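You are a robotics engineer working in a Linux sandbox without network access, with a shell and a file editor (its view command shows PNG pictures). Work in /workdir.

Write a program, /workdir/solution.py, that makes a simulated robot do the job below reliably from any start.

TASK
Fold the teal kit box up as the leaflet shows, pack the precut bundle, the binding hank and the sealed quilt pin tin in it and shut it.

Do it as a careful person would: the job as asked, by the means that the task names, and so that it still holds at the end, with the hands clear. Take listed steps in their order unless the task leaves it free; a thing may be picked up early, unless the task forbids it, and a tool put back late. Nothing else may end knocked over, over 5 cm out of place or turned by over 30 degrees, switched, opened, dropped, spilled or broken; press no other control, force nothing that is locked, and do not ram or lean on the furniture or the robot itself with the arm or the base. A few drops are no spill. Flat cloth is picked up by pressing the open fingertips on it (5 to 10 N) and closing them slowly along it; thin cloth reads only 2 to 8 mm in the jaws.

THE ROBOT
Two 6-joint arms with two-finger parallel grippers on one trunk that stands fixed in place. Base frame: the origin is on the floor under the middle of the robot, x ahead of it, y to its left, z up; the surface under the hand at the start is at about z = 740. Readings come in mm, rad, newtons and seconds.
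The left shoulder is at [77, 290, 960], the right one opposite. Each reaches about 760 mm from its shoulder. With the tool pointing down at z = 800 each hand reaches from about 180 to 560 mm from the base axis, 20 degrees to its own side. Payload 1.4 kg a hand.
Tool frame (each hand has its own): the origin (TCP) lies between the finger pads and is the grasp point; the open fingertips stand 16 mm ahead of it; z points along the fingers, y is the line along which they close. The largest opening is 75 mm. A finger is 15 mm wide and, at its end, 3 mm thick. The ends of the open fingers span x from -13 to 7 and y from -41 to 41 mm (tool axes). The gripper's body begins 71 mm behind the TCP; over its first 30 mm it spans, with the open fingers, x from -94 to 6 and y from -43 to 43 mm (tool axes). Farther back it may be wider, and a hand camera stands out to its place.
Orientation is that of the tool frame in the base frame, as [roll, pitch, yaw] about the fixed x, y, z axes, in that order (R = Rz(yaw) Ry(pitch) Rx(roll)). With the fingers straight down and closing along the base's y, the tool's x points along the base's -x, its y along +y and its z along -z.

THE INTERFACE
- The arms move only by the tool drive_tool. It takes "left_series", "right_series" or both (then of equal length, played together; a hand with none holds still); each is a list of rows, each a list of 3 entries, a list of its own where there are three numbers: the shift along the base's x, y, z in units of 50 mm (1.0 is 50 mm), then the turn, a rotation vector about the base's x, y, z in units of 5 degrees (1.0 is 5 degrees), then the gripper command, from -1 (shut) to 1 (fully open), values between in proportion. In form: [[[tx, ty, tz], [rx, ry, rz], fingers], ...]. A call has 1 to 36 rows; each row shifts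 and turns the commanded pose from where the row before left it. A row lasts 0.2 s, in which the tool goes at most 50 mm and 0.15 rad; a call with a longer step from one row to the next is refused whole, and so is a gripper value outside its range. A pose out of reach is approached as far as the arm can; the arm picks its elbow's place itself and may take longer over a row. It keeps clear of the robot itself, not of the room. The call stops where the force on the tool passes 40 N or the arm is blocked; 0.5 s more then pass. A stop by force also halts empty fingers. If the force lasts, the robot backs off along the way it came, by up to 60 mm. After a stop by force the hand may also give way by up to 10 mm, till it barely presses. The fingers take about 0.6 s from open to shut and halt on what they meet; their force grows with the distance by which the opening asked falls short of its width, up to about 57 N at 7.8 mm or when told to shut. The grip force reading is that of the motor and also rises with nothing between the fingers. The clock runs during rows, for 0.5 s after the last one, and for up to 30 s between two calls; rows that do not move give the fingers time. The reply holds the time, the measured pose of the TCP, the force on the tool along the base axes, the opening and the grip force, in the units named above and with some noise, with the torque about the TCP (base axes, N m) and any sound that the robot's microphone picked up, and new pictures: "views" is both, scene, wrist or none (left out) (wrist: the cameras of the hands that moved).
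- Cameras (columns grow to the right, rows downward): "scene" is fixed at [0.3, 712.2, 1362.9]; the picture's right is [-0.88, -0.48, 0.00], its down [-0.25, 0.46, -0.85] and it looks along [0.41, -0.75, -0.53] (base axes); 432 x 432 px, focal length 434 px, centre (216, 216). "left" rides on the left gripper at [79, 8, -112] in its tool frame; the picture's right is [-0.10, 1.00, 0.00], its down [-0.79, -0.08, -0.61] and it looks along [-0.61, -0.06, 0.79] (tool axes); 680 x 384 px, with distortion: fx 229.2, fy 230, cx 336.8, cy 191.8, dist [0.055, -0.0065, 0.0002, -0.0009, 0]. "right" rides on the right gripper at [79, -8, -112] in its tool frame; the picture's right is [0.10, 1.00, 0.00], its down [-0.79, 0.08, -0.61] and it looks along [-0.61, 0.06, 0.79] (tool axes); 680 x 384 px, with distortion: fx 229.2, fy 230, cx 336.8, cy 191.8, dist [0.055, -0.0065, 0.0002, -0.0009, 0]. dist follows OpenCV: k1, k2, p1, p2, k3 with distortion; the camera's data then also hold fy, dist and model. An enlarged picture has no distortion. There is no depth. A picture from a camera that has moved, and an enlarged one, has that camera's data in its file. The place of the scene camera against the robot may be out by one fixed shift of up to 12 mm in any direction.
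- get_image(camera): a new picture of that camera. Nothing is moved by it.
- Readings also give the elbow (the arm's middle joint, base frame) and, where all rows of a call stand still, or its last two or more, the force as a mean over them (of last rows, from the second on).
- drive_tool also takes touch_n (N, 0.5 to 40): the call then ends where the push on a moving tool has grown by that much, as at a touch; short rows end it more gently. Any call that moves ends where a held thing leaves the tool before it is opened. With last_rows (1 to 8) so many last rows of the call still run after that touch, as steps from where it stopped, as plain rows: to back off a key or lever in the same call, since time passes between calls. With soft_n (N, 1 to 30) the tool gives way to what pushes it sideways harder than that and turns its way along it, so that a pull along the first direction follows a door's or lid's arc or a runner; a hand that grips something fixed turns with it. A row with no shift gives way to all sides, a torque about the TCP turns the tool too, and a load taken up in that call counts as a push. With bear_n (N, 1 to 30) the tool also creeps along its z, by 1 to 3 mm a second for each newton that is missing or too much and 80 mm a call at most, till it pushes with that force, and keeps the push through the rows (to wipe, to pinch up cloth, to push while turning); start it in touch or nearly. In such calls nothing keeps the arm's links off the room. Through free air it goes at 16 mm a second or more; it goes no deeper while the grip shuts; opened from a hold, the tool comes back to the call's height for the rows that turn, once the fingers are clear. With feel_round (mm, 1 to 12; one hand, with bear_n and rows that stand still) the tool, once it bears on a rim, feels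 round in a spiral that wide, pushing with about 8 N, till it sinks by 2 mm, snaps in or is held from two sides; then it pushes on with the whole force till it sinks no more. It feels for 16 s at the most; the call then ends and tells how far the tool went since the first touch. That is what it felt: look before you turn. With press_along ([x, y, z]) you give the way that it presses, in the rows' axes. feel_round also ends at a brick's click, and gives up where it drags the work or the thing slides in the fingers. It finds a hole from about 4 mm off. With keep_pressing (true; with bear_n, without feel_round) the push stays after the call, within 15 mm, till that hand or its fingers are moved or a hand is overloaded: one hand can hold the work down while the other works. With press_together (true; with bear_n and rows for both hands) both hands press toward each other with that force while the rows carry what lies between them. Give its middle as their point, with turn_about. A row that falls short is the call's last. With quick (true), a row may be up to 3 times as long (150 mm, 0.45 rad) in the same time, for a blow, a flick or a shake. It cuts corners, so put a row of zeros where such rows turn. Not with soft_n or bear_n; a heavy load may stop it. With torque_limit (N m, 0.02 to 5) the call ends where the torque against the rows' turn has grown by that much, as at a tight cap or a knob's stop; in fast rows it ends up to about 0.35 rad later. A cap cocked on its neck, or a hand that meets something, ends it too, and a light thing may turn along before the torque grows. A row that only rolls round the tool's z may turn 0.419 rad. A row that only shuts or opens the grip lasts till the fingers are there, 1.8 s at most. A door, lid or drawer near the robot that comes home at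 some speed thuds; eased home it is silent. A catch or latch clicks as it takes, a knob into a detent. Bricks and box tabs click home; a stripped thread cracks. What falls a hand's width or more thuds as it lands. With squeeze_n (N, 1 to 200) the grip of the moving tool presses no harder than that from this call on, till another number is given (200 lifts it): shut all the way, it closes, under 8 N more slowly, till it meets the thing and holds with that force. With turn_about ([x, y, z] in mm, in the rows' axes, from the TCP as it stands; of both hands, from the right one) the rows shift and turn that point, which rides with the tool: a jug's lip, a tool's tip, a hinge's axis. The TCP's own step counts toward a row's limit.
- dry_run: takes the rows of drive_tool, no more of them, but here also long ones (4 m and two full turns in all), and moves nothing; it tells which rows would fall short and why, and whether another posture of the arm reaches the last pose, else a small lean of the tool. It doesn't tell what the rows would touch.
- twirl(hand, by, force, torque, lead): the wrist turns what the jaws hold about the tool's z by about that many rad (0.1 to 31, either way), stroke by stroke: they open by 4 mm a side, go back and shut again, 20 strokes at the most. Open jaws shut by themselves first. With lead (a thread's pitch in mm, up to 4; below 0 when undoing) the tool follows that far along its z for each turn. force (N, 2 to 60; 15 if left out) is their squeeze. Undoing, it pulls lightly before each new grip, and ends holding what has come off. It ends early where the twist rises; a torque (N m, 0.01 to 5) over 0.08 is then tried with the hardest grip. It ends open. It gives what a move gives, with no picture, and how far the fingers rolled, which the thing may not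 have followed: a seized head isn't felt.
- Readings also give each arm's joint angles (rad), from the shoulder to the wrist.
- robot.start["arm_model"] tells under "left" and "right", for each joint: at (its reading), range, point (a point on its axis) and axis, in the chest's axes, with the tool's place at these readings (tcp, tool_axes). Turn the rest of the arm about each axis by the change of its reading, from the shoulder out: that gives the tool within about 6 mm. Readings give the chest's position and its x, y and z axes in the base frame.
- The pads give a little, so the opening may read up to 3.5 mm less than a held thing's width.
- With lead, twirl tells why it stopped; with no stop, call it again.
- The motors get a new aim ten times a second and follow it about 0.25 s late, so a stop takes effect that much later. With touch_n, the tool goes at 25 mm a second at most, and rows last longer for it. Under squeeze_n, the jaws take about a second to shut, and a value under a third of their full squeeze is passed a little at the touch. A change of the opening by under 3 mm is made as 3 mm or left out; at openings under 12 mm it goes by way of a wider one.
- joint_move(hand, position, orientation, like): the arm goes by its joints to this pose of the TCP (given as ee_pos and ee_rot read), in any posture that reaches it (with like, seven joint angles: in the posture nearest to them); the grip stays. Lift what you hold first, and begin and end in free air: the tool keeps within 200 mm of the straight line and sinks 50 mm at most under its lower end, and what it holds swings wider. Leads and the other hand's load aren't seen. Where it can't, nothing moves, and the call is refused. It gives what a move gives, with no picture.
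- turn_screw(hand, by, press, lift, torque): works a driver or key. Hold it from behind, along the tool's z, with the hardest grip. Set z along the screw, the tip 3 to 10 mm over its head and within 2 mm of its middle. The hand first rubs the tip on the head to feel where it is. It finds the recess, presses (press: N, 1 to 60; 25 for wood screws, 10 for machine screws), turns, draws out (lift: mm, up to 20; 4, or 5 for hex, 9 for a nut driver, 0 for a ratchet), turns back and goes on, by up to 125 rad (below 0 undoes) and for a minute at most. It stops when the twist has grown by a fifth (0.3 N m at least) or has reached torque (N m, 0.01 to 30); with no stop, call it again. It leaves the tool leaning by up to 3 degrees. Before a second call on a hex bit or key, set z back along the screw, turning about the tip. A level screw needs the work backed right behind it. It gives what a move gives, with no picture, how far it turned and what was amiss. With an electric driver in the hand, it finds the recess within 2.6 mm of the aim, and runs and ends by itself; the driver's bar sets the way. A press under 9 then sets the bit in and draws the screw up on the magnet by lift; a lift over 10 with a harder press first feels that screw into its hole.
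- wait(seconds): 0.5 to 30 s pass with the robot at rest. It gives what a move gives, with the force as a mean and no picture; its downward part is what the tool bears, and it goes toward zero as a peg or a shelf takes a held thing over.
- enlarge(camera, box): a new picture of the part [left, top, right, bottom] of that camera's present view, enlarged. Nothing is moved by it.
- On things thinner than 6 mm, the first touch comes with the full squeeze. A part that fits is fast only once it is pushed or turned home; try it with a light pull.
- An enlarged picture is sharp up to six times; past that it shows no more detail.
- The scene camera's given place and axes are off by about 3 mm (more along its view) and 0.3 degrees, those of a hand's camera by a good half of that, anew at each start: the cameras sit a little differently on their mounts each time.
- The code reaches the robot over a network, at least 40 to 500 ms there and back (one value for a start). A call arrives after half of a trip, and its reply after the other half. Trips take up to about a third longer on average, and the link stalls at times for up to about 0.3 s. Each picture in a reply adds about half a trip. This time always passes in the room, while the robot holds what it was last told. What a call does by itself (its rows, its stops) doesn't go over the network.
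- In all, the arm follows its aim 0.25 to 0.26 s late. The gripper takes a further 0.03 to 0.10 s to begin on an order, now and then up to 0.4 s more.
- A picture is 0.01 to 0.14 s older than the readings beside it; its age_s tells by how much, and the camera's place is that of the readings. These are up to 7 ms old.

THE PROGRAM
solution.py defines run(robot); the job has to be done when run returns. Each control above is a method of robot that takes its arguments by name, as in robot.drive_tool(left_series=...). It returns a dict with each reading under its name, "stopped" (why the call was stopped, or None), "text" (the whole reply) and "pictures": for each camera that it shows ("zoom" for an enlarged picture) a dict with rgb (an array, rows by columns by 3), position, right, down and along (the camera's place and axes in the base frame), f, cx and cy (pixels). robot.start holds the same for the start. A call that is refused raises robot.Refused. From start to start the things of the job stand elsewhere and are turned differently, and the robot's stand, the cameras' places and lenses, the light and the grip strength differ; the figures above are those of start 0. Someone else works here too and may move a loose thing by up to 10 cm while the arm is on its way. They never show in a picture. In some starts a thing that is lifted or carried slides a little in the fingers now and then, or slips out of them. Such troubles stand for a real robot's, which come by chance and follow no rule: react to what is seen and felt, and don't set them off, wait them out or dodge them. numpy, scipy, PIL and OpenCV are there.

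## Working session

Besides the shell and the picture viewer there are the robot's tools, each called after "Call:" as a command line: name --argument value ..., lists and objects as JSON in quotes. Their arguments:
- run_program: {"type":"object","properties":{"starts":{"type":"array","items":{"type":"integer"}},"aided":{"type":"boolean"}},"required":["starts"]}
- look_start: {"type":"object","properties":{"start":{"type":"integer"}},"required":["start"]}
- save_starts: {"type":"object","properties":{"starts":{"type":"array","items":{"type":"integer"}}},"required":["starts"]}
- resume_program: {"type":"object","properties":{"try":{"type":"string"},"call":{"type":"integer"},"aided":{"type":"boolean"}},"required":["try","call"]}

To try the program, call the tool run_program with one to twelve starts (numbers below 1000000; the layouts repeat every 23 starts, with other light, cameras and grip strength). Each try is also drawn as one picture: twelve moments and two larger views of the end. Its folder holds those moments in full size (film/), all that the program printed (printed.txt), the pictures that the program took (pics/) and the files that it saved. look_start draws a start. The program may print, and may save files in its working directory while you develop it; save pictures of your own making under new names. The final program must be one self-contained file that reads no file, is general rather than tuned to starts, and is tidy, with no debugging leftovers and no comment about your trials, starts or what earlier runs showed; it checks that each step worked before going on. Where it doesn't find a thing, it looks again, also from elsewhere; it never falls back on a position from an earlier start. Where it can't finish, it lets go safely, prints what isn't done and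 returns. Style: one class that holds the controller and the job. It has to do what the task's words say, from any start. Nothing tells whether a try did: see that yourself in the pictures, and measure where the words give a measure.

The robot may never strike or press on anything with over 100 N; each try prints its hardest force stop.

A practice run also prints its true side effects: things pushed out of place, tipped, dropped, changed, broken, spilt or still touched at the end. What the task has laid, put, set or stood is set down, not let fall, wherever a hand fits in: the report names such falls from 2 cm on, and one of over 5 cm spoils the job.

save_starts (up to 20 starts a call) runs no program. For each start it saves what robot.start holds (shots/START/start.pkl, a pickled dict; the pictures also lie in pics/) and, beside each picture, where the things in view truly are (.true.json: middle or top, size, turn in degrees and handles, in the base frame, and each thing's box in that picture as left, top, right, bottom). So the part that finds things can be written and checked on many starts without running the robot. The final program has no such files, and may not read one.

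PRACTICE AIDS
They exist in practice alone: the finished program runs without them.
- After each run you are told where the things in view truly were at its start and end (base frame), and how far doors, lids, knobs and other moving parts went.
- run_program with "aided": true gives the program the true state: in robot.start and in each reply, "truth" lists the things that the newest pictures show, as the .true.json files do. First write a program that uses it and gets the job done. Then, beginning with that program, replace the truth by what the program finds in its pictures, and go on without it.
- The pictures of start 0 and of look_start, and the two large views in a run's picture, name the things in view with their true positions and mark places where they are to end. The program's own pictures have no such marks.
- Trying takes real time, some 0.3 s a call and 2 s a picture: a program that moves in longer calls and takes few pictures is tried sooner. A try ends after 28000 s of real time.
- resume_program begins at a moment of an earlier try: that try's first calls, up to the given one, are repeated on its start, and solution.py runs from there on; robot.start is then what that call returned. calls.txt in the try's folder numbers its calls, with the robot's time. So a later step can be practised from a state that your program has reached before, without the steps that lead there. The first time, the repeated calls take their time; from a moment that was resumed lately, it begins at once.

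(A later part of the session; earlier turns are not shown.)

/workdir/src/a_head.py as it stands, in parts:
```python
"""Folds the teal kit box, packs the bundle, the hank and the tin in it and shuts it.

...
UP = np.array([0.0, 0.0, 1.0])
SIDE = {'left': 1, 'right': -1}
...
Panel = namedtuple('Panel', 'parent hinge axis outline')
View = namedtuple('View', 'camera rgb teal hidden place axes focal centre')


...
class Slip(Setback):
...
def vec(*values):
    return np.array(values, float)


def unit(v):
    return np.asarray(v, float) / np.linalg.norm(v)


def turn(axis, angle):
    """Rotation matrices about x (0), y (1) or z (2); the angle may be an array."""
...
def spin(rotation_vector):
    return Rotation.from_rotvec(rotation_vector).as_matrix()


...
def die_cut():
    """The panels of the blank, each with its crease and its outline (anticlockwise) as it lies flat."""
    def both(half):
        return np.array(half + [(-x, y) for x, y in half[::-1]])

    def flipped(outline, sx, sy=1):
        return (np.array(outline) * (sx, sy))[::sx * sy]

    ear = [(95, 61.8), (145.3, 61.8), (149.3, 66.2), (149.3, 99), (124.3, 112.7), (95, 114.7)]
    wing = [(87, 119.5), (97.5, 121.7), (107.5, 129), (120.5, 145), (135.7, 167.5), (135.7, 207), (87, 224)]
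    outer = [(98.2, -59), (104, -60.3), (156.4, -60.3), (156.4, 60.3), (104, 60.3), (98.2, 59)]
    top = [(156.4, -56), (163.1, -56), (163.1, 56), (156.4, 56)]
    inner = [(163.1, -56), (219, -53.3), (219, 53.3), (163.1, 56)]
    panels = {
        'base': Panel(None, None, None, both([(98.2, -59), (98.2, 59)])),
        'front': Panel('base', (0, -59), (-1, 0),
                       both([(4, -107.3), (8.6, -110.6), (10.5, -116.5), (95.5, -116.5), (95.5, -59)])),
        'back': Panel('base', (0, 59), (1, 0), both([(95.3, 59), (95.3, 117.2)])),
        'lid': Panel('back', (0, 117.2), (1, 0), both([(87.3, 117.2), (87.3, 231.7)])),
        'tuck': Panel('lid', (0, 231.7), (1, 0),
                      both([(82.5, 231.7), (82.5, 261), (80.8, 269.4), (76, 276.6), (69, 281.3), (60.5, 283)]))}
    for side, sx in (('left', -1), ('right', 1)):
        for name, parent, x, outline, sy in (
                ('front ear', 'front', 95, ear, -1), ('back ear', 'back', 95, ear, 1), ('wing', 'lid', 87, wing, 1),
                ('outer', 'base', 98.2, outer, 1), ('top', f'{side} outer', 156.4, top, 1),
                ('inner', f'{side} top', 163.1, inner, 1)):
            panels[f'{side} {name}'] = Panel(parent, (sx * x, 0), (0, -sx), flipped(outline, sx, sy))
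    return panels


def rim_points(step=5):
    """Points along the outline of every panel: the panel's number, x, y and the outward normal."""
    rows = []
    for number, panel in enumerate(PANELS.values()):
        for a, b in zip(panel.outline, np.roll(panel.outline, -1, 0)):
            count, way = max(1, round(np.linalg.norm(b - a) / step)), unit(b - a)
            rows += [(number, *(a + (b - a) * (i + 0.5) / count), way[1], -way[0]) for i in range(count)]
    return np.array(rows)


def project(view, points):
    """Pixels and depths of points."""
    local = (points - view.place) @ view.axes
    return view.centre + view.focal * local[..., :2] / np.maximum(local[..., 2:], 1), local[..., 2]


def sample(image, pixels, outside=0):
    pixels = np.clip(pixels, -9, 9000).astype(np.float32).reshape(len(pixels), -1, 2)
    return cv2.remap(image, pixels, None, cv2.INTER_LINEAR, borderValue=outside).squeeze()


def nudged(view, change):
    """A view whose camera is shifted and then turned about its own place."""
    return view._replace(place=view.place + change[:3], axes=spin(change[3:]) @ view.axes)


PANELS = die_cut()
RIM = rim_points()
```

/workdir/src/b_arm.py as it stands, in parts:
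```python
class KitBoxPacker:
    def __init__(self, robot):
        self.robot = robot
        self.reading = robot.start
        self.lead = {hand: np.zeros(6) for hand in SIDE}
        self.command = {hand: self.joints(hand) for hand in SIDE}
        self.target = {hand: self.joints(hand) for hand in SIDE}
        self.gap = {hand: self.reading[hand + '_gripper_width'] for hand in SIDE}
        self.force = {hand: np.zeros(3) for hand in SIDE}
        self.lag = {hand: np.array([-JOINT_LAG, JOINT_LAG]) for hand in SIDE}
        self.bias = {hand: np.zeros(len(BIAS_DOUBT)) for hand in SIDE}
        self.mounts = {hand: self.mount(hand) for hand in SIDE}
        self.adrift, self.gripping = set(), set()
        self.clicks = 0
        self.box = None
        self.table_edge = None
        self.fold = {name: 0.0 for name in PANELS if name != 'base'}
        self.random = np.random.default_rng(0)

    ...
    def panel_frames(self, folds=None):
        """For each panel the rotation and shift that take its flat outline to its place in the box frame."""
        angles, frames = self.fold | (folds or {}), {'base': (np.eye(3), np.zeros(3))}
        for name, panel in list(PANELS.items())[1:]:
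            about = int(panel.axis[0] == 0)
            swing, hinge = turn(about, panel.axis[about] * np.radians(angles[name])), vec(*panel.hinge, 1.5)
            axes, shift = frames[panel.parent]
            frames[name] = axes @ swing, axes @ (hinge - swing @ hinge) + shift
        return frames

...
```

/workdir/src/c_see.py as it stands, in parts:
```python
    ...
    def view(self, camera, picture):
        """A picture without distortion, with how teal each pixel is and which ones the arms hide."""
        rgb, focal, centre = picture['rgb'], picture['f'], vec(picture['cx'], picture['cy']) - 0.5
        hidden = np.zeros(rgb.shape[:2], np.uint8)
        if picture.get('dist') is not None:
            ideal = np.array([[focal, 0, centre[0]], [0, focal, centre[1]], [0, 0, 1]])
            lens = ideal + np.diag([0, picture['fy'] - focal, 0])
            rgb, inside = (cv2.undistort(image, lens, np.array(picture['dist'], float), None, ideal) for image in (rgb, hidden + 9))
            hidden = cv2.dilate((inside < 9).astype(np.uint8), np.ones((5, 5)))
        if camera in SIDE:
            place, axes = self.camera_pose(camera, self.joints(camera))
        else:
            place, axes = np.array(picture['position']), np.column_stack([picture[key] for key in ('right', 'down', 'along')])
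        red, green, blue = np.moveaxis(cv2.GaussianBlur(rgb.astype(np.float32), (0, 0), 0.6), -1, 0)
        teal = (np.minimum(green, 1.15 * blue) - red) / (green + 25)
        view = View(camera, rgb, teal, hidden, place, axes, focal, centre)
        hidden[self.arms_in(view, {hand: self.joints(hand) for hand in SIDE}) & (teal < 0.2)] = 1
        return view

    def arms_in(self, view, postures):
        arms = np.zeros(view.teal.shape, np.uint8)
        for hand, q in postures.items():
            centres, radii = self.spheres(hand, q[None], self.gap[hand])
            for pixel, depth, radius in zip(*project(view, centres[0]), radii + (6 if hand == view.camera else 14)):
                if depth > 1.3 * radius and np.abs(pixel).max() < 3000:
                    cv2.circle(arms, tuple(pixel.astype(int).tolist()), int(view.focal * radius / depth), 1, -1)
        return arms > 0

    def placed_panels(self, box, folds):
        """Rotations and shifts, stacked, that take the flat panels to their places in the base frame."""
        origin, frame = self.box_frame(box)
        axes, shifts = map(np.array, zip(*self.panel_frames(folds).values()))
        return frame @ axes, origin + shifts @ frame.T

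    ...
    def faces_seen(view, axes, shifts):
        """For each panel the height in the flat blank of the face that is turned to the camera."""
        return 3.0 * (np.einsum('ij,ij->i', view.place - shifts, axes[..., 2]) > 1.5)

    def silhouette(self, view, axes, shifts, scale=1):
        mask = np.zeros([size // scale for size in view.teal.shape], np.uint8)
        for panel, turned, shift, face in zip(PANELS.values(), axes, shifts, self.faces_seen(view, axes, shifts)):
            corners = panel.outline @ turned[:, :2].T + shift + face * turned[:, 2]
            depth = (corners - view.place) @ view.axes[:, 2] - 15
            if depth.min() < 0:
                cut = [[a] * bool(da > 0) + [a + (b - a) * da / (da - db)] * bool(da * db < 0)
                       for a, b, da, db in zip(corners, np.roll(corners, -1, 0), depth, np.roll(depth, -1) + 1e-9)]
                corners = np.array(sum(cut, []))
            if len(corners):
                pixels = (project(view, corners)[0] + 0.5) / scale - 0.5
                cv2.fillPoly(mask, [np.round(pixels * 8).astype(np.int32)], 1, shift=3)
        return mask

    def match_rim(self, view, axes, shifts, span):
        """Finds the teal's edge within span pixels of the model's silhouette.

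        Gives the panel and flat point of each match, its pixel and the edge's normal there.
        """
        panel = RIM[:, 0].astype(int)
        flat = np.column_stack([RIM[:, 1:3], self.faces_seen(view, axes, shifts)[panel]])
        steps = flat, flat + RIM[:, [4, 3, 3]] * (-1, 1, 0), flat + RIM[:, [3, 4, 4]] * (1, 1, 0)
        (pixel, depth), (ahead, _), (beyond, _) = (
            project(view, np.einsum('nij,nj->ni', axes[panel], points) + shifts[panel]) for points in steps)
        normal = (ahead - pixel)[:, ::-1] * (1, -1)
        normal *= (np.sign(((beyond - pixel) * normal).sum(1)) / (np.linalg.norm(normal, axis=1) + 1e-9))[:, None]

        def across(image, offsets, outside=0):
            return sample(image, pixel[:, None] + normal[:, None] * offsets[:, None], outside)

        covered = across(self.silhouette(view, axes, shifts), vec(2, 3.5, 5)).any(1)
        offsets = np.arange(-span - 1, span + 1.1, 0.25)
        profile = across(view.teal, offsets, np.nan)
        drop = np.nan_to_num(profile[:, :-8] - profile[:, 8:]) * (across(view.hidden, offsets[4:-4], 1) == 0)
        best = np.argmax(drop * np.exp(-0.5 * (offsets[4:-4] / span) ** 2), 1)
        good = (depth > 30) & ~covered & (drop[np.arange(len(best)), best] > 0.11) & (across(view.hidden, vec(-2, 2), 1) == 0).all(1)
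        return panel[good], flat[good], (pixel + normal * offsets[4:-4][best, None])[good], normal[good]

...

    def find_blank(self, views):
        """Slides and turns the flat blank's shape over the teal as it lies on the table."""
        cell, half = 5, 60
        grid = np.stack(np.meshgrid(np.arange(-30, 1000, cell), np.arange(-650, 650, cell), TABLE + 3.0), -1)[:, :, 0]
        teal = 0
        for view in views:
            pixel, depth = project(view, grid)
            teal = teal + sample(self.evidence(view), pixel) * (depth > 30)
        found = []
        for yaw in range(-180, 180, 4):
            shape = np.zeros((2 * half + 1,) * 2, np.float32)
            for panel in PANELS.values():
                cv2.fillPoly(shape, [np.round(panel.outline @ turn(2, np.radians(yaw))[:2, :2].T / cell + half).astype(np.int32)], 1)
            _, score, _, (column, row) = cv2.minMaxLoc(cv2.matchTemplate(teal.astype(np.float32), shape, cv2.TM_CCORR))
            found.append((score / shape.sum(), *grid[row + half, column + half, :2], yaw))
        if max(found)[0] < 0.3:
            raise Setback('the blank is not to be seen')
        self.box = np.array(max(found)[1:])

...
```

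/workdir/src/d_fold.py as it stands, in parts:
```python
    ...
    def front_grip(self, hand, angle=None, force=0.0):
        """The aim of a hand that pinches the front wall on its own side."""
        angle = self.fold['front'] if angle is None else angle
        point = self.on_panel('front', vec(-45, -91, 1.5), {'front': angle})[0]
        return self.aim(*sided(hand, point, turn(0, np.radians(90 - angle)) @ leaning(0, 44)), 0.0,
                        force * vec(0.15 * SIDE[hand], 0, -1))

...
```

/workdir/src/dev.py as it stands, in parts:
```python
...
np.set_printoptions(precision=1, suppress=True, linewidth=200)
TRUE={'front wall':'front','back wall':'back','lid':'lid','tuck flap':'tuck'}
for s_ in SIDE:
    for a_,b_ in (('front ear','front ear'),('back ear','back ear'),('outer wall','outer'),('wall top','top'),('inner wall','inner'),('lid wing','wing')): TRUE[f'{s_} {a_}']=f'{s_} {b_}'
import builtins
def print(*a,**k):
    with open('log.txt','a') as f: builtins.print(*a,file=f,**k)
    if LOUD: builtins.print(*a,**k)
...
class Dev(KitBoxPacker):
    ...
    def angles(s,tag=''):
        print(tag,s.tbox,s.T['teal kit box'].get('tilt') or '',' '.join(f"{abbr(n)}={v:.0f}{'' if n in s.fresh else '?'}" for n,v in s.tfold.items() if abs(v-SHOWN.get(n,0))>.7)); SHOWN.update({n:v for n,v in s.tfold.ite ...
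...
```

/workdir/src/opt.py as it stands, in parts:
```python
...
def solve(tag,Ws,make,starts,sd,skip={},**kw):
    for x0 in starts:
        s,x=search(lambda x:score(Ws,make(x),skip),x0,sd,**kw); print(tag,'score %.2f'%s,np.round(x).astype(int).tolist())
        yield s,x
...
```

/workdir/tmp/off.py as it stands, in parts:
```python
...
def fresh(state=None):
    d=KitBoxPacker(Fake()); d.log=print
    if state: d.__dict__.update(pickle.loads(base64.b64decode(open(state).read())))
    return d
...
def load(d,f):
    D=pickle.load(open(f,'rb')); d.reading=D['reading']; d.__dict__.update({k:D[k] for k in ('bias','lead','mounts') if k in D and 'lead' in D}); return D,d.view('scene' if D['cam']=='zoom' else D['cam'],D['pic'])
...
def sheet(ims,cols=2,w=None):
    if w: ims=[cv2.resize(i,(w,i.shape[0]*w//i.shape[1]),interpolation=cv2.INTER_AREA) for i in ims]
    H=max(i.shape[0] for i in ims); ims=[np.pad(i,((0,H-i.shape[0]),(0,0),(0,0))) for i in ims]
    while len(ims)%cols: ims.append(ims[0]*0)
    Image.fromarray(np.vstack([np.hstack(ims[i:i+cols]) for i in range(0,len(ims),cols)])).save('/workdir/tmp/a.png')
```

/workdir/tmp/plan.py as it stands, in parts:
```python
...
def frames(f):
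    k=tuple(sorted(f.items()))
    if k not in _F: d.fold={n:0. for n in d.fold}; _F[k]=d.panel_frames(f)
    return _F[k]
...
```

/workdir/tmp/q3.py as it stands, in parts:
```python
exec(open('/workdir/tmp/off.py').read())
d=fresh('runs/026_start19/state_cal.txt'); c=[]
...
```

View /workdir/tmp/a.png

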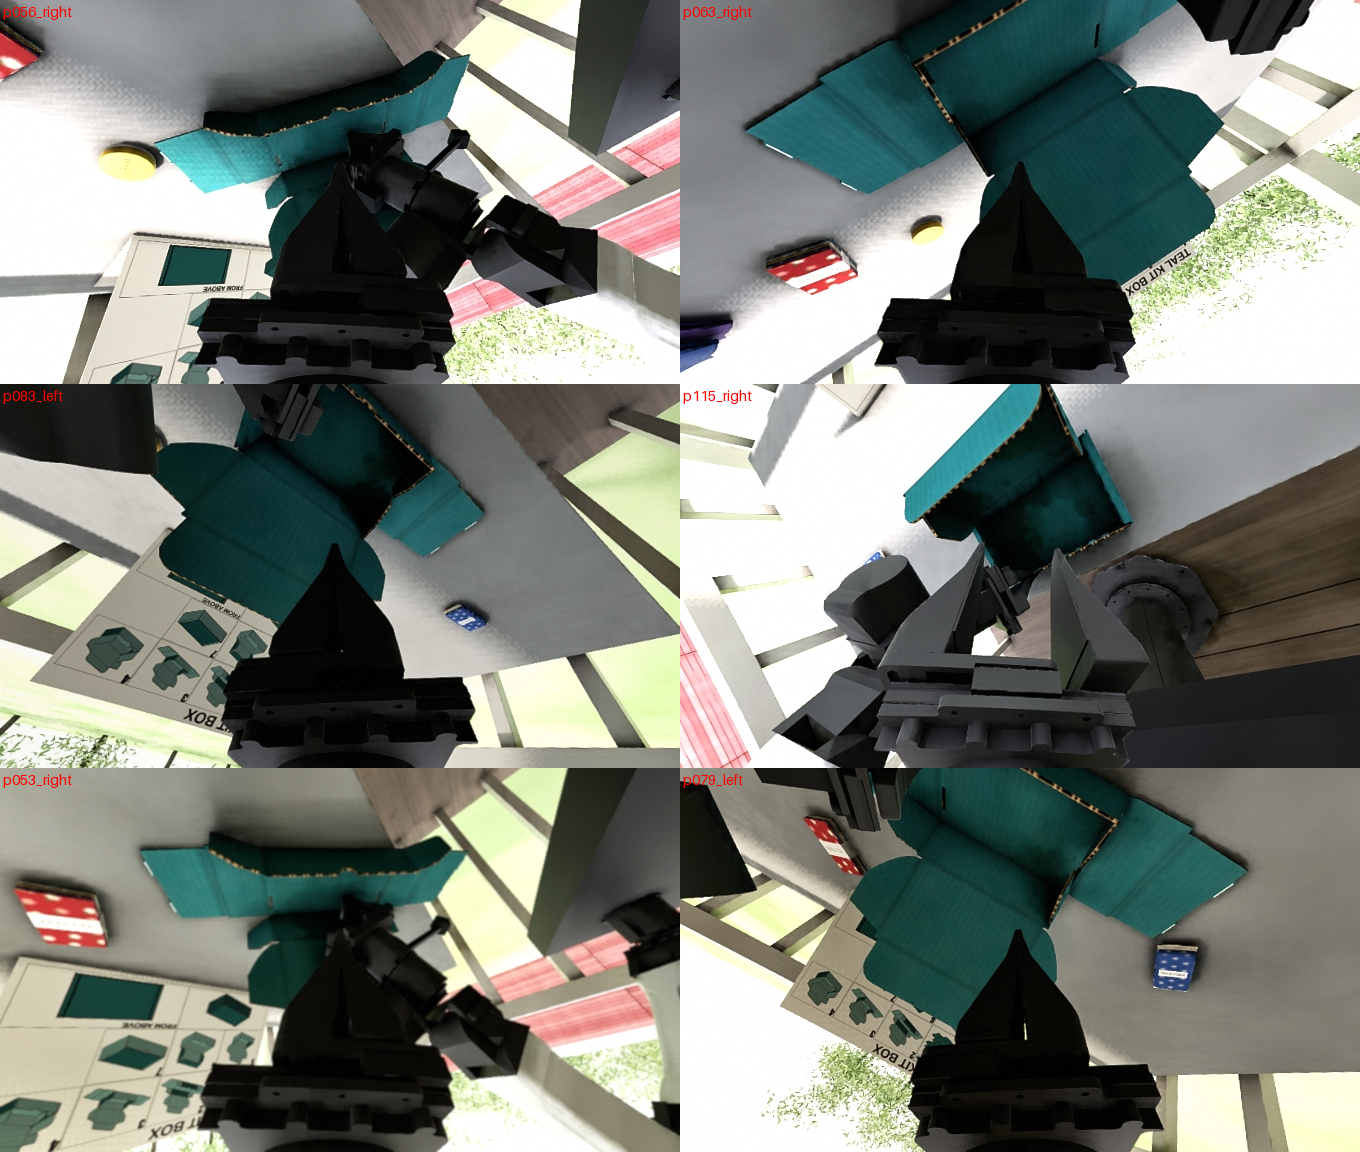

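```bash
cd /workdir && cp -r src src_079 && python3 - <<'EOF'
p='src/a_head.py'; s=open(p).read()
s=s.replace("View = namedtuple('View', 'camera rgb teal hidden place axes focal centre')",
"View = namedtuple('View', 'camera rgb teal hidden place axes focal centre')\nEdges = namedtuple('Edges', 'panel flat pixel normal width')")
s=s.replace("'base': Panel(None, None, None, both(","'base': Panel(None, (0, -116.5), (1, 0), both(")
a=s.index('def rim_points('); b=s.index('def project(')
s=s[:a]+'''def panel_at(points):
    """The number of the panel at points of the flat blank, or -1."""
    column, row = np.moveaxis(np.clip(points + 300.5, 0, 599).astype(int), -1, 0)
    return LAYOUT[row, column]


def layout():
    image = np.full((600, 600), -1, np.int16)
    for number, panel in enumerate(PANELS.values()):
        cv2.fillPoly(image, [np.round(panel.outline + 300).astype(np.int32)], number)
    return image


def rim_points(step=5):
    """Points along the outline of every panel: the panel's number, x, y, the outward normal and whether it is cut there."""
    rows = []
    for number, (name, panel) in enumerate(PANELS.items()):
        joined = [k for k, (other, it) in enumerate(PANELS.items()) if other == panel.parent or it.parent == name]
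        for a, b in zip(panel.outline, np.roll(panel.outline, -1, 0)):
            count, outward = max(1, round(np.linalg.norm(b - a) / step)), unit(b - a)[::-1] * (1, -1)
            for point in a + np.outer((np.arange(count) + 0.5) / count, b - a):
                rows.append((number, *point, *outward, panel_at(point + 1.5 * outward) not in joined))
    return np.array(rows)


'''+s[b:]
s=s.replace("PANELS = die_cut()\n","PANELS = die_cut()\nLAYOUT = layout()\n")
s=s.replace("""    pixels = np.clip(pixels, -9, 9000).astype(np.float32).reshape(len(pixels), -1, 2)
    return cv2.remap(image, pixels, None, cv2.INTER_LINEAR, borderValue=outside).squeeze()""",
"""    if not pixels.size:
        return np.zeros(pixels.shape[:-1] + image.shape[2:])
    grid = np.clip(pixels, -9, 9000).astype(np.float32).reshape(len(pixels), -1, 2)
    return cv2.remap(image, grid, None, cv2.INTER_LINEAR, borderValue=outside).reshape(pixels.shape[:-1] + image.shape[2:])""")
open(p,'w').write(s)
p='src/b_arm.py'; s=open(p).read()
s=s.replace("self.fold = {name: 0.0 for name in PANELS if name != 'base'}","self.fold = dict.fromkeys(PANELS, 0.0)")
s=s.replace("""        angles, frames = self.fold | (folds or {}), {'base': (np.eye(3), np.zeros(3))}
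        for name, panel in list(PANELS.items())[1:]:
            about = int(panel.axis[0] == 0)
            swing, hinge = turn(about, panel.axis[about] * np.radians(angles[name])), vec(*panel.hinge, 1.5)
            axes, shift = frames[panel.parent]
""","""        angles, frames = self.fold | (folds or {}), {}
        swings = spin(np.radians([(panel.axis[0] * angles[name], panel.axis[1] * angles[name], 0) for name, panel in PANELS.items()]))
        for (name, panel), swing in zip(PANELS.items(), swings):
            hinge = vec(*panel.hinge, 1.5)
            axes, shift = frames.get(panel.parent, (np.eye(3), 0))
""")
open(p,'w').write(s)
p='src/c_see.py'; s=open(p).read()
s=s.replace("(green + 25)","(green + 14)")
a=s.index('    def match_rim('); b=s.index('    def find_blank(')
s=s[:a]+'''    def edges_seen(self, view, axes, shifts, mask):
        """The points of the rim that a view should show, given the box's silhouette in it.

        Against the room they show as the teal's edge (width 0), against other card as the stripe of the cut.
        """
        panel, numbers = RIM[:, 0].astype(int), np.arange(len(PANELS))[:, None]
        eyes = np.einsum('ij,ijk->ik', view.place - shifts, axes)
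        flat = np.column_stack([RIM[:, 1:3], self.faces_seen(view, axes, shifts)[panel]])
        steps = flat, flat + RIM[:, [4, 3, 3]] * (-1, 1, 0), flat + RIM[:, [3, 4, 4]] * (1, 1, 0), flat * (1, 1, -1) + 3 * UP
        points = np.einsum('nij,knj->kni', axes[panel], np.array(steps)) + shifts[panel]
        (pixel, ahead, beyond, behind), depth = project(view, points)
        normal = (ahead - pixel)[:, ::-1] * (1, -1)
        normal *= (np.sign(((beyond - pixel) * normal).sum(1)) / (np.linalg.norm(normal, axis=1) + 1e-9))[:, None]
        width = np.maximum(((behind - pixel) * normal).sum(1), 0)
        across = pixel[:, None] + normal[:, None] * (vec(-4, -2, 2, 4) + np.outer(width, (0, 0, 1, 1)))[..., None]
        scale = len(view.hidden) / len(mask)
        card = sample(mask, (across + 0.5) / scale - 0.5) > 0
        stripe = card.all(1) & (width > 0.9) & (RIM[:, 5] > 0)
        shown = np.flatnonzero((stripe | (card == (1, 1, 0, 0)).all(1)) & (depth[0] > 30) & ~sample(view.hidden, across, 1).any(1))
        rays = (points[0, shown] - view.place) @ axes
        share = (1.5 - eyes[:, 2:]) / (rays[..., 2] + 1e-9)
        met = (panel_at(eyes[:, None, :2] + share[..., None] * rays[..., :2]) == numbers) & (numbers != panel[shown])
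        shown = shown[~(met & (share > 0) & (share < 1 - 2 / depth[0, shown])).any(0)]
        flat[stripe, 2] = 1.5
        width *= stripe
        return Edges(*(part[shown] for part in (panel, flat, pixel + normal * width[:, None] / 2, normal, width)))

    @staticmethod
    def match_edges(view, edges, span):
        """The edges that the picture shows within span pixels, moved to where it shows them."""
        offsets = np.arange(-span, span + 0.1, 0.25)
        line = edges.pixel[:, None] + edges.normal[:, None] * offsets[:, None]
        side = (edges.normal * np.where(edges.width, 1.8 + edges.width / 2, 1)[:, None])[:, None]
        along = (edges.normal[:, ::-1] * (1, -1) * edges.width[:, None])[:, None]
        inner, outer = sample(view.teal, line - side, np.nan), sample(view.teal, line + side, np.nan)
        middle = sum(sample(view.teal, line + k * along + j * side, np.nan) for k in (-0.7, 0, 0.7) for j in (-0.25, 0.25)) / 6
        drop = np.where(edges.width[:, None], np.minimum(inner, outer) - middle, inner - outer)
        drop = np.nan_to_num(drop) * (sample(view.hidden, line, 1) == 0)
        best = np.arange(len(drop)), np.argmax(drop * np.exp(-0.5 * (offsets / span) ** 2), 1)
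        return Edges(*(part[drop[best] > 0.12] for part in edges._replace(pixel=line[best])))

    def fit(self, views, doubts, box_doubt=(8, 8, 3), camera_doubt=1.5, spans=(8, 5, 3, 3)):
        """Fits the box's pose, the creases named in doubts and the cameras' poses to the edges in the pictures.

        Doubts are in mm and degrees. A view without a picture is taken to show what it should.
        """
        camera_doubts = np.repeat([camera_doubt, camera_doubt / 300], 3)
        scale = np.concatenate([box_doubt, list(doubts.values())] + [camera_doubts] * len(views))
        first = 3 + len(doubts)

        def unpack(x):
            x = x * scale
            return (self.box + x[:3], {name: self.fold[name] + change for name, change in zip(doubts, x[3:])},
                    [nudged(view, change) for view, change in zip(views, x[first:].reshape(-1, 6))])

        def misfits(x):
            box, folds, cameras = unpack(x)
            axes, shifts = self.placed_panels(box, folds)
            return np.concatenate([
                ((project(view, np.einsum('nij,nj->ni', axes[panel], flat) + shifts[panel])[0] - pixel) * normal).sum(1)
                for view, (panel, flat, pixel, normal, _) in zip(cameras, matches)])

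        x = np.zeros(len(scale))
        for span in spans:
            box, folds, cameras = unpack(x)
            placed = self.placed_panels(box, folds)
            expected = [self.edges_seen(view, *placed, self.silhouette(view, *placed)) for view in cameras]
            matches = [edges if view.teal is None else self.match_edges(view, edges, span) for view, edges in zip(cameras, expected)]
            here = misfits(x)
            slopes = np.column_stack([(misfits(x + 1e-3 * step) - here) / 1e-3 for step in np.eye(len(x))])
            change = np.zeros(len(x))
            for width in span * vec(1, 0.5, 0.25, 0.17, 0.17):
                weighted = slopes.T / (1 + ((here + slopes @ change) / width) ** 2) / (0.5 * span) ** 2
                change = -np.linalg.solve(weighted @ slopes + np.eye(len(x)), weighted @ here + x)
            x = x + change
        spread = np.sqrt(np.diag(np.linalg.inv(weighted @ slopes + np.eye(len(x))))) * scale
        found = np.concatenate([edges.panel for edges in matches])[np.abs(misfits(x)) < 1.5]
        counts = (np.bincount(panels, minlength=len(PANELS)) for panels in (found, np.concatenate([edges.panel for edges in expected])))
        return Fit(*unpack(x), spread[:first], *counts)

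    @staticmethod
    def evidence(view):
        """For each pixel: 1 where it shows the card, -1 where it does not and 0 where that is unknown."""
        teal = cv2.morphologyEx(view.teal, cv2.MORPH_CLOSE, np.ones((5, 5)))
        lit = np.clip((view.rgb.max(-1) - 10.0) / 25, 0, 1).astype(np.float32)
        return np.clip((teal - 0.22) / 0.08, -lit, 1) * (view.hidden == 0)

    def search(self, views, doubts, box_doubt):
        """Tries out poses and creases, one at a time, for those that cover the teal and the stripes of the cuts best."""
        shrunk = [cv2.resize(self.evidence(view), None, fx=0.25, fy=0.25, interpolation=cv2.INTER_AREA) for view in views]
        stripes = []
        for view in views:
            thin = cv2.morphologyEx(cv2.GaussianBlur(view.teal, (0, 0), 0.8), cv2.MORPH_BLACKHAT, np.ones((11, 11)))
            stripes.append(np.maximum(1 - cv2.distanceTransform((thin < 0.25).astype(np.uint8), cv2.DIST_L2, 3) / 6, 0) - 0.4)
        start, scale = np.r_[self.box, [self.fold[name] for name in doubts]], np.r_[box_doubt, list(doubts.values())]

        def cover(x):
            placed, total = self.placed_panels(x[:3], dict(zip(doubts, x[3:]))), -2 * (((x - start) / scale) ** 2).sum()
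            for view, teal, stripe in zip(views, shrunk, stripes):
                mask = self.silhouette(view, *placed, 4)
                total += (mask * teal).sum()
                if doubts:
                    edges = self.edges_seen(view, *placed, mask)
                    total += sample(stripe, edges.pixel) @ np.minimum(edges.width, 3)
            return total

        steps = list(np.diag(scale))
        for k, name in enumerate(doubts, 3):
            if PANELS[name].parent in doubts and PANELS[name].axis == PANELS[PANELS[name].parent].axis:
                parent = 3 + list(doubts).index(PANELS[name].parent)
                steps.append(min(scale[k], scale[parent]) * (np.eye(len(scale))[parent] - np.eye(len(scale))[k]))
        x = start
        for share in (3, 2, 0.8, 0.3):
            for step in sorted(steps, key=lambda step: -step.max() * (share < 3 or not step[:3].any())):
                count = 1 + 2 * int(np.clip(share * step.max() / 5, 2, 20))
                x = max((x + t * step for t in np.linspace(-share, share, count)), key=cover)
        self.box = x[:3]
        self.fold.update(zip(doubts, x[3:]))

'''+s[b:]
s=s.replace("""    def silhouette(self, view, axes, shifts, scale=1):
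        mask = np.zeros([size // scale for size in view.teal.shape], np.uint8)""","""    def silhouette(self, view, axes, shifts, scale=1):
        mask = np.zeros([size // scale for size in view.hidden.shape], np.uint8)""")
s=s.replace("arms = np.zeros(view.teal.shape, np.uint8)","arms = np.zeros(view.hidden.shape, np.uint8)")
open(p,'w').write(s)
p='src/a_head.py'; s=open(p).read()
s=s.replace("Edges = namedtuple('Edges', 'panel flat pixel normal width')","Edges = namedtuple('Edges', 'panel flat pixel normal width')\nFit = namedtuple('Fit', 'box folds views spread found expected')")
open(p,'w').write(s)
EOF
cat > tmp/vis.py <<'EOF'
exec(open('/workdir/tmp/off.py').read())
import time,os
TRUE={'front wall':'front','back wall':'back','lid':'lid','tuck flap':'tuck'}
for s_ in SIDE:
    for a_,b_ in (('front ear','front ear'),('back ear','back ear'),('outer wall','outer'),('wall top','top'),('inner wall','inner'),('lid wing','wing')): TRUE[f'{s_} {a_}']=f'{s_} {b_}'
def abbr(n): return ''.join(w[0] for w in n.split()) if ' ' in n else n
def case(d,f):
    D,v=load(d,f); n=int(os.path.basename(f)[1:4]); nxt=[g for k in (1,2) for g in glob.glob(os.path.dirname(f)+f'/p{n+k:03d}_scene.pkl')]
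    seen=set(D['seen']); tf=dict(D['tfold']); tb=D['tbox']
    if nxt: E=pickle.load(open(nxt[0],'rb')); tf=dict(E['tfold']); seen|=set(E['seen']); tb=E['tbox']
    d.gap=D['gap']; v=d.view(D['cam'],D['pic']); tf['base']=0.
    return D,v,tb,tf,{TRUE.get(x.replace('teal kit box ','')) for x in seen}
def overlay(d,v,box,folds,k=1):
    im=cv2.resize(v.rgb,None,fx=k,fy=k); A,S=d.placed_panels(box,folds); h=cv2.resize(v.hidden,None,fx=k,fy=k)>0; im[h]=im[h]*.6+vec(60,0,60)
    E=d.edges_seen(v,A,S,d.silhouette(v,A,S))
    for u,w in zip(E.pixel,E.width): cv2.circle(im,tuple(np.round((u+.5)*k-.5).astype(int).tolist()),1,(255,0,255) if w else (255,60,0),-1)
    return im
EOF
cat > tmp/v1.py <<'EOF'
exec(open('/workdir/tmp/vis.py').read())
d=fresh(); ims=[]
for f in ('076_start19/p056_right','076_start19/p063_right','076_start19/p083_left','076_start19/p115_right','079_start0/p053_right','079_start0/p079_left'):
    D,v,tb,tf,seen=case(d,f'/workdir/runs/{f}.pkl'); d.box=tb+(5,-1,0); d.fold=dict(tf)
    ds={n:5 for n in PANELS if n!='base'}
    t=time.time(); F=d.fit([v],ds,(6,6,3)); 
    print(f,'%.2f'%(time.time()-t),F.box-tb,F.found.sum(),F.expected.sum(),' '.join(f'{abbr(n)}={F.folds[n]-tf[n]:.0f}({a}/{b})' for n,a,b in zip(PANELS,F.found,F.expected) if b>3 and n!='base'))
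    ims.append(overlay(d,F.views[0],F.box,F.folds))
sheet(ims)
EOF
python3 tmp/v1.py
```

```text
076_start19/p056_right 0.03 [ 6.1  0.4 -0.2] 210 301 front=-1(43/78) lfe=2(27/30) li=0(26/26) rfe=-1(12/30) rbe=-2(26/26) rw=1(13/15) ro=-1(10/10) ri=1(43/43)
076_start19/p063_right 0.03 [5.2 1.4 0.5] 221 260 front=1(13/22) back=-1(3/13) tuck=1(33/33) lbe=-1(26/28) lw=1(28/28) lo=-1(11/11) li=0(8/8) rfe=-1(10/12) rbe=0(5/19) rw=0(5/5) ro=0(23/24) ri=0(43/43)
076_start19/p083_left 0.03 [ 7.7 -0.2  0.2] 233 245 front=2(43/46) back=-1(4/7) tuck=1(33/33) lfe=3(13/14) lbe=3(14/19) lw=1(20/20) lo=2(21/21) li=-1(43/43) rw=1(15/15)
076_start19/p115_right 0.03 [ 6.7 -2.5  0.5] 227 269 front=1(14/14) lid=3(15/44) tuck=1(72/73) lw=0(15/15) rfe=-0(10/14) rbe=0(0/5) rw=1(26/27) ro=-1(32/32) rt=1(23/23)
079_start0/p053_right 0.03 [10.  -3.5 -1.4] 292 305 front=-2(74/78) lfe=3(28/30) li=1(21/21) rfe=2(27/28) rbe=-3(22/25) rw=0(25/25) ro=-3(12/12) ri=2(43/43)
079_start0/p079_left 0.03 [10.1 -9.1  0. ] 196 222 front=1(15/21) back=-0(11/15) tuck=1(33/35) lfe=0(11/12) lbe=2(19/23) lw=1(10/10) lo=0(23/24) li=0(43/43) rbe=0(4/4) rw=1(24/29)
```

View /workdir/tmp/a.png

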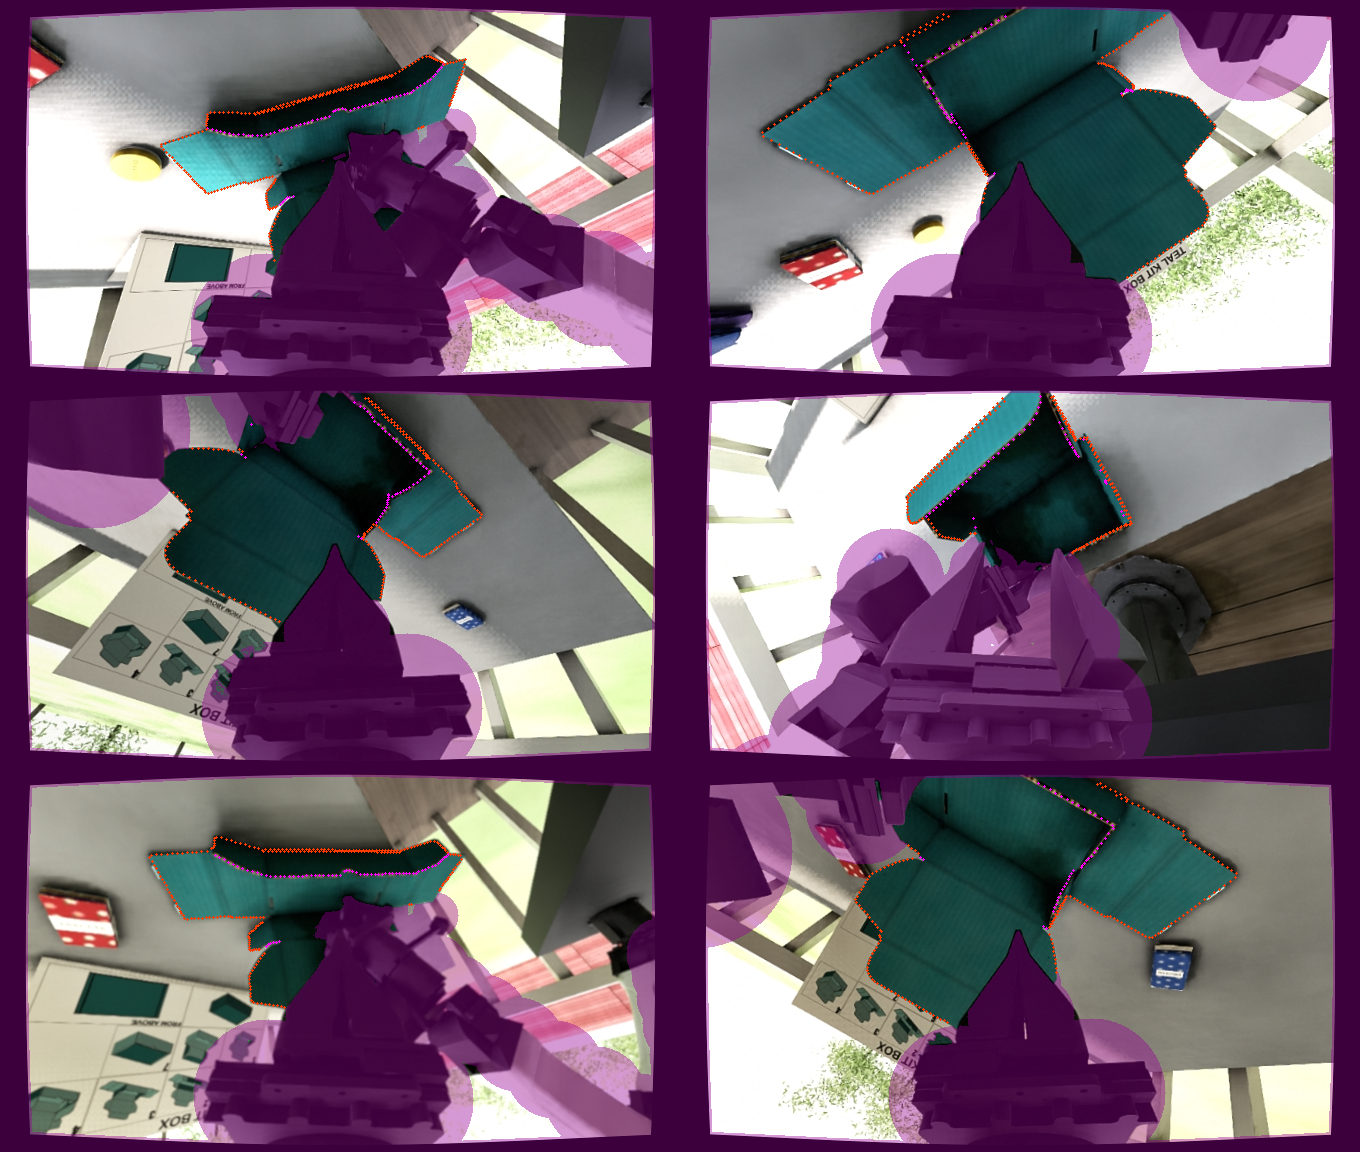

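```bash
cd /workdir && python3 - <<'EOF'
p='src/c_see.py'; s=open(p).read()
s=s.replace("""        shown = np.flatnonzero((stripe | (card == (1, 1, 0, 0)).all(1)) & (depth[0] > 30) & ~sample(view.hidden, across, 1).any(1))
""","""        border = (card == (1, 1, 0, 0)).all(1) & (view.rgb is None or sample(view.rgb, across[:, 1]).max(-1) > 14)
        shown = np.flatnonzero((stripe | border) & (depth[0] > 30) & ~sample(view.hidden, across, 1).any(1))
""")
open(p,'w').write(s)
EOF
cat > tmp/v2.py <<'EOF'
exec(open('/workdir/tmp/vis.py').read())
import sys
from multiprocessing import Pool
d=fresh()
files=[f for f in sorted(glob.glob('/workdir/runs/07[69]_*/p*_[lr]*.pkl')) if (lambda n:glob.glob(os.path.dirname(f)+f'/p{n+1:03d}_scene.pkl')+glob.glob(os.path.dirname(f)+f'/p{n+2:03d}_scene.pkl'))(int(os.path.basename(f)[1:4])) and int(os.path.basename(f)[1:4])>28]
def one(k):
    f=files[k]; rng=np.random.default_rng(k+int(sys.argv[1])); D,v,tb,tf,seen=case(d,f)
    if tf['back']<20: return None
    d.box=tb+(5,-2,0); d.fold=dict(tf); F0=d.fit([v],{n:4 for n in PANELS if n!='base'},(6,6,2))
    if F0.found.sum()<.6*F0.expected.sum() or F0.found.sum()<80: return (f,None,F0.found.sum(),F0.expected.sum())
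    vis=[n for n,c in zip(PANELS,F0.expected) if c>=10 and n!='base' and n in seen and not n.endswith(('top','inner','outer'))]
    big=list(rng.choice(vis,min(2,len(vis)),replace=False)); ds={n:5 for n in vis+['back','lid','front']}
    for n in ds: d.fold[n]+=rng.uniform(-7,7)
    for n in big: ds[n]=40 if 'ear' in n or 'wing' in n else 22; d.fold[n]=np.clip(tf[n]+rng.uniform(-1.6,1.6)*ds[n],-60 if 'ear' in n else -20,130)
    d.box=F0.box+rng.uniform(-1,1,3)*(16,16,7); p=dict(d.fold); t=time.time()
    d.search([v],ds,(10,10,4)); F=d.fit([v],ds,(10,10,4))
    e={n:F.folds[n]-tf[n] for n in vis}; w=max(e,key=lambda n:abs(e[n])); i=list(PANELS).index(w)
    return (f,F.box-F0.box,F.found.sum()/max(1,F.expected.sum()),w,e[w],tf[w],p[w],F.found[i],F.expected[i],F.spread[3+list(ds).index(w)],time.time()-t)
with Pool(2) as P: R=[r for r in P.map(one,range(len(files))) if r]
print('skipped',[(r[0][14:-4],int(r[2]),int(r[3])) for r in R if r[1] is None]); R=[r for r in R if r[1] is not None]
ok=[r for r in R if abs(r[4])<7 and np.abs(r[1]).max()<3]
print(len(ok),'of',len(R),'quality ok',np.percentile([r[2] for r in ok],(0,10,50)).round(2).tolist(),'time',np.mean([r[-1] for r in R]))
for r in R:
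    if not any(r is o for o in ok): print(r[0][14:-4],r[1],'q=%.2f %s err %.0f true %.0f prior %.0f %d/%d sd %.0f'%r[2:-1])
EOF
export OMP_NUM_THREADS=1 OPENBLAS_NUM_THREADS=1; python3 tmp/v2.py 0
```

```text
skipped []
34 of 50 quality ok [0.77, 0.83, 0.92] time 0.5374962520599366
076_start19/p046_left [ 0.7 -0.4  0.1] q=0.83 left front ear err -46 true 0 prior 14 4/15 sd 4
076_start19/p050_left [ 3.9 -2.4  0.2] q=0.79 lid err -9 true -8 prior -14 8/11 sd 2
076_start19/p063_right [ 0.8 -0.1 -0.1] q=0.95 right front ear err -89 true 89 prior 50 10/10 sd 1
076_start19/p083_left [-0.9  1.  -0.4] q=0.95 front err -8 true 89 prior 71 22/22 sd 1
076_start19/p126_left [ 4.6 -3.6  4.2] q=0.56 lid err 23 true 91 prior 111 15/30 sd 19
076_start19/p127_right [2.5 2.  0.5] q=0.73 front err 22 true 89 prior 86 33/72 sd 4
079_start0/p047_left [ 0.3 -1.   0. ] q=0.82 left back ear err -10 true -32 prior -38 2/5 sd 5
079_start0/p049_right [ 1.6 -1.4  0. ] q=0.87 right wing err 15 true 0 prior 55 15/26 sd 17
079_start0/p060_right [-0.4 -1.3  0.1] q=0.79 left wing err -65 true 1 prior -20 0/11 sd 40
079_start0/p094_left [ 4.5  0.5 -0.1] q=0.84 lid err 4 true -10 prior -20 14/22 sd 3
079_start10/p053_left [-1.  -0.6 -0. ] q=0.84 left back ear err 33 true -34 prior -60 13/19 sd 1
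079_start10/p055_right [-0.2  0.5 -0. ] q=0.88 right wing err 18 true 0 prior -20 15/16 sd 7
079_start10/p062_right [ 0.1  1.1 -0.2] q=0.91 right front ear err 13 true -13 prior 24 8/10 sd 1
079_start10/p066_right [-0.   0.8  0.1] q=0.91 right front ear err 20 true -12 prior -9 4/12 sd 1
079_start12/p046_left [-1.2  1.3  0.3] q=0.74 right wing err 135 true 0 prior 36 5/22 sd 2
079_start7/p049_right [-0.3  0.3 -0.1] q=0.88 right wing err 18 true 0 prior 60 10/13 sd 7
```

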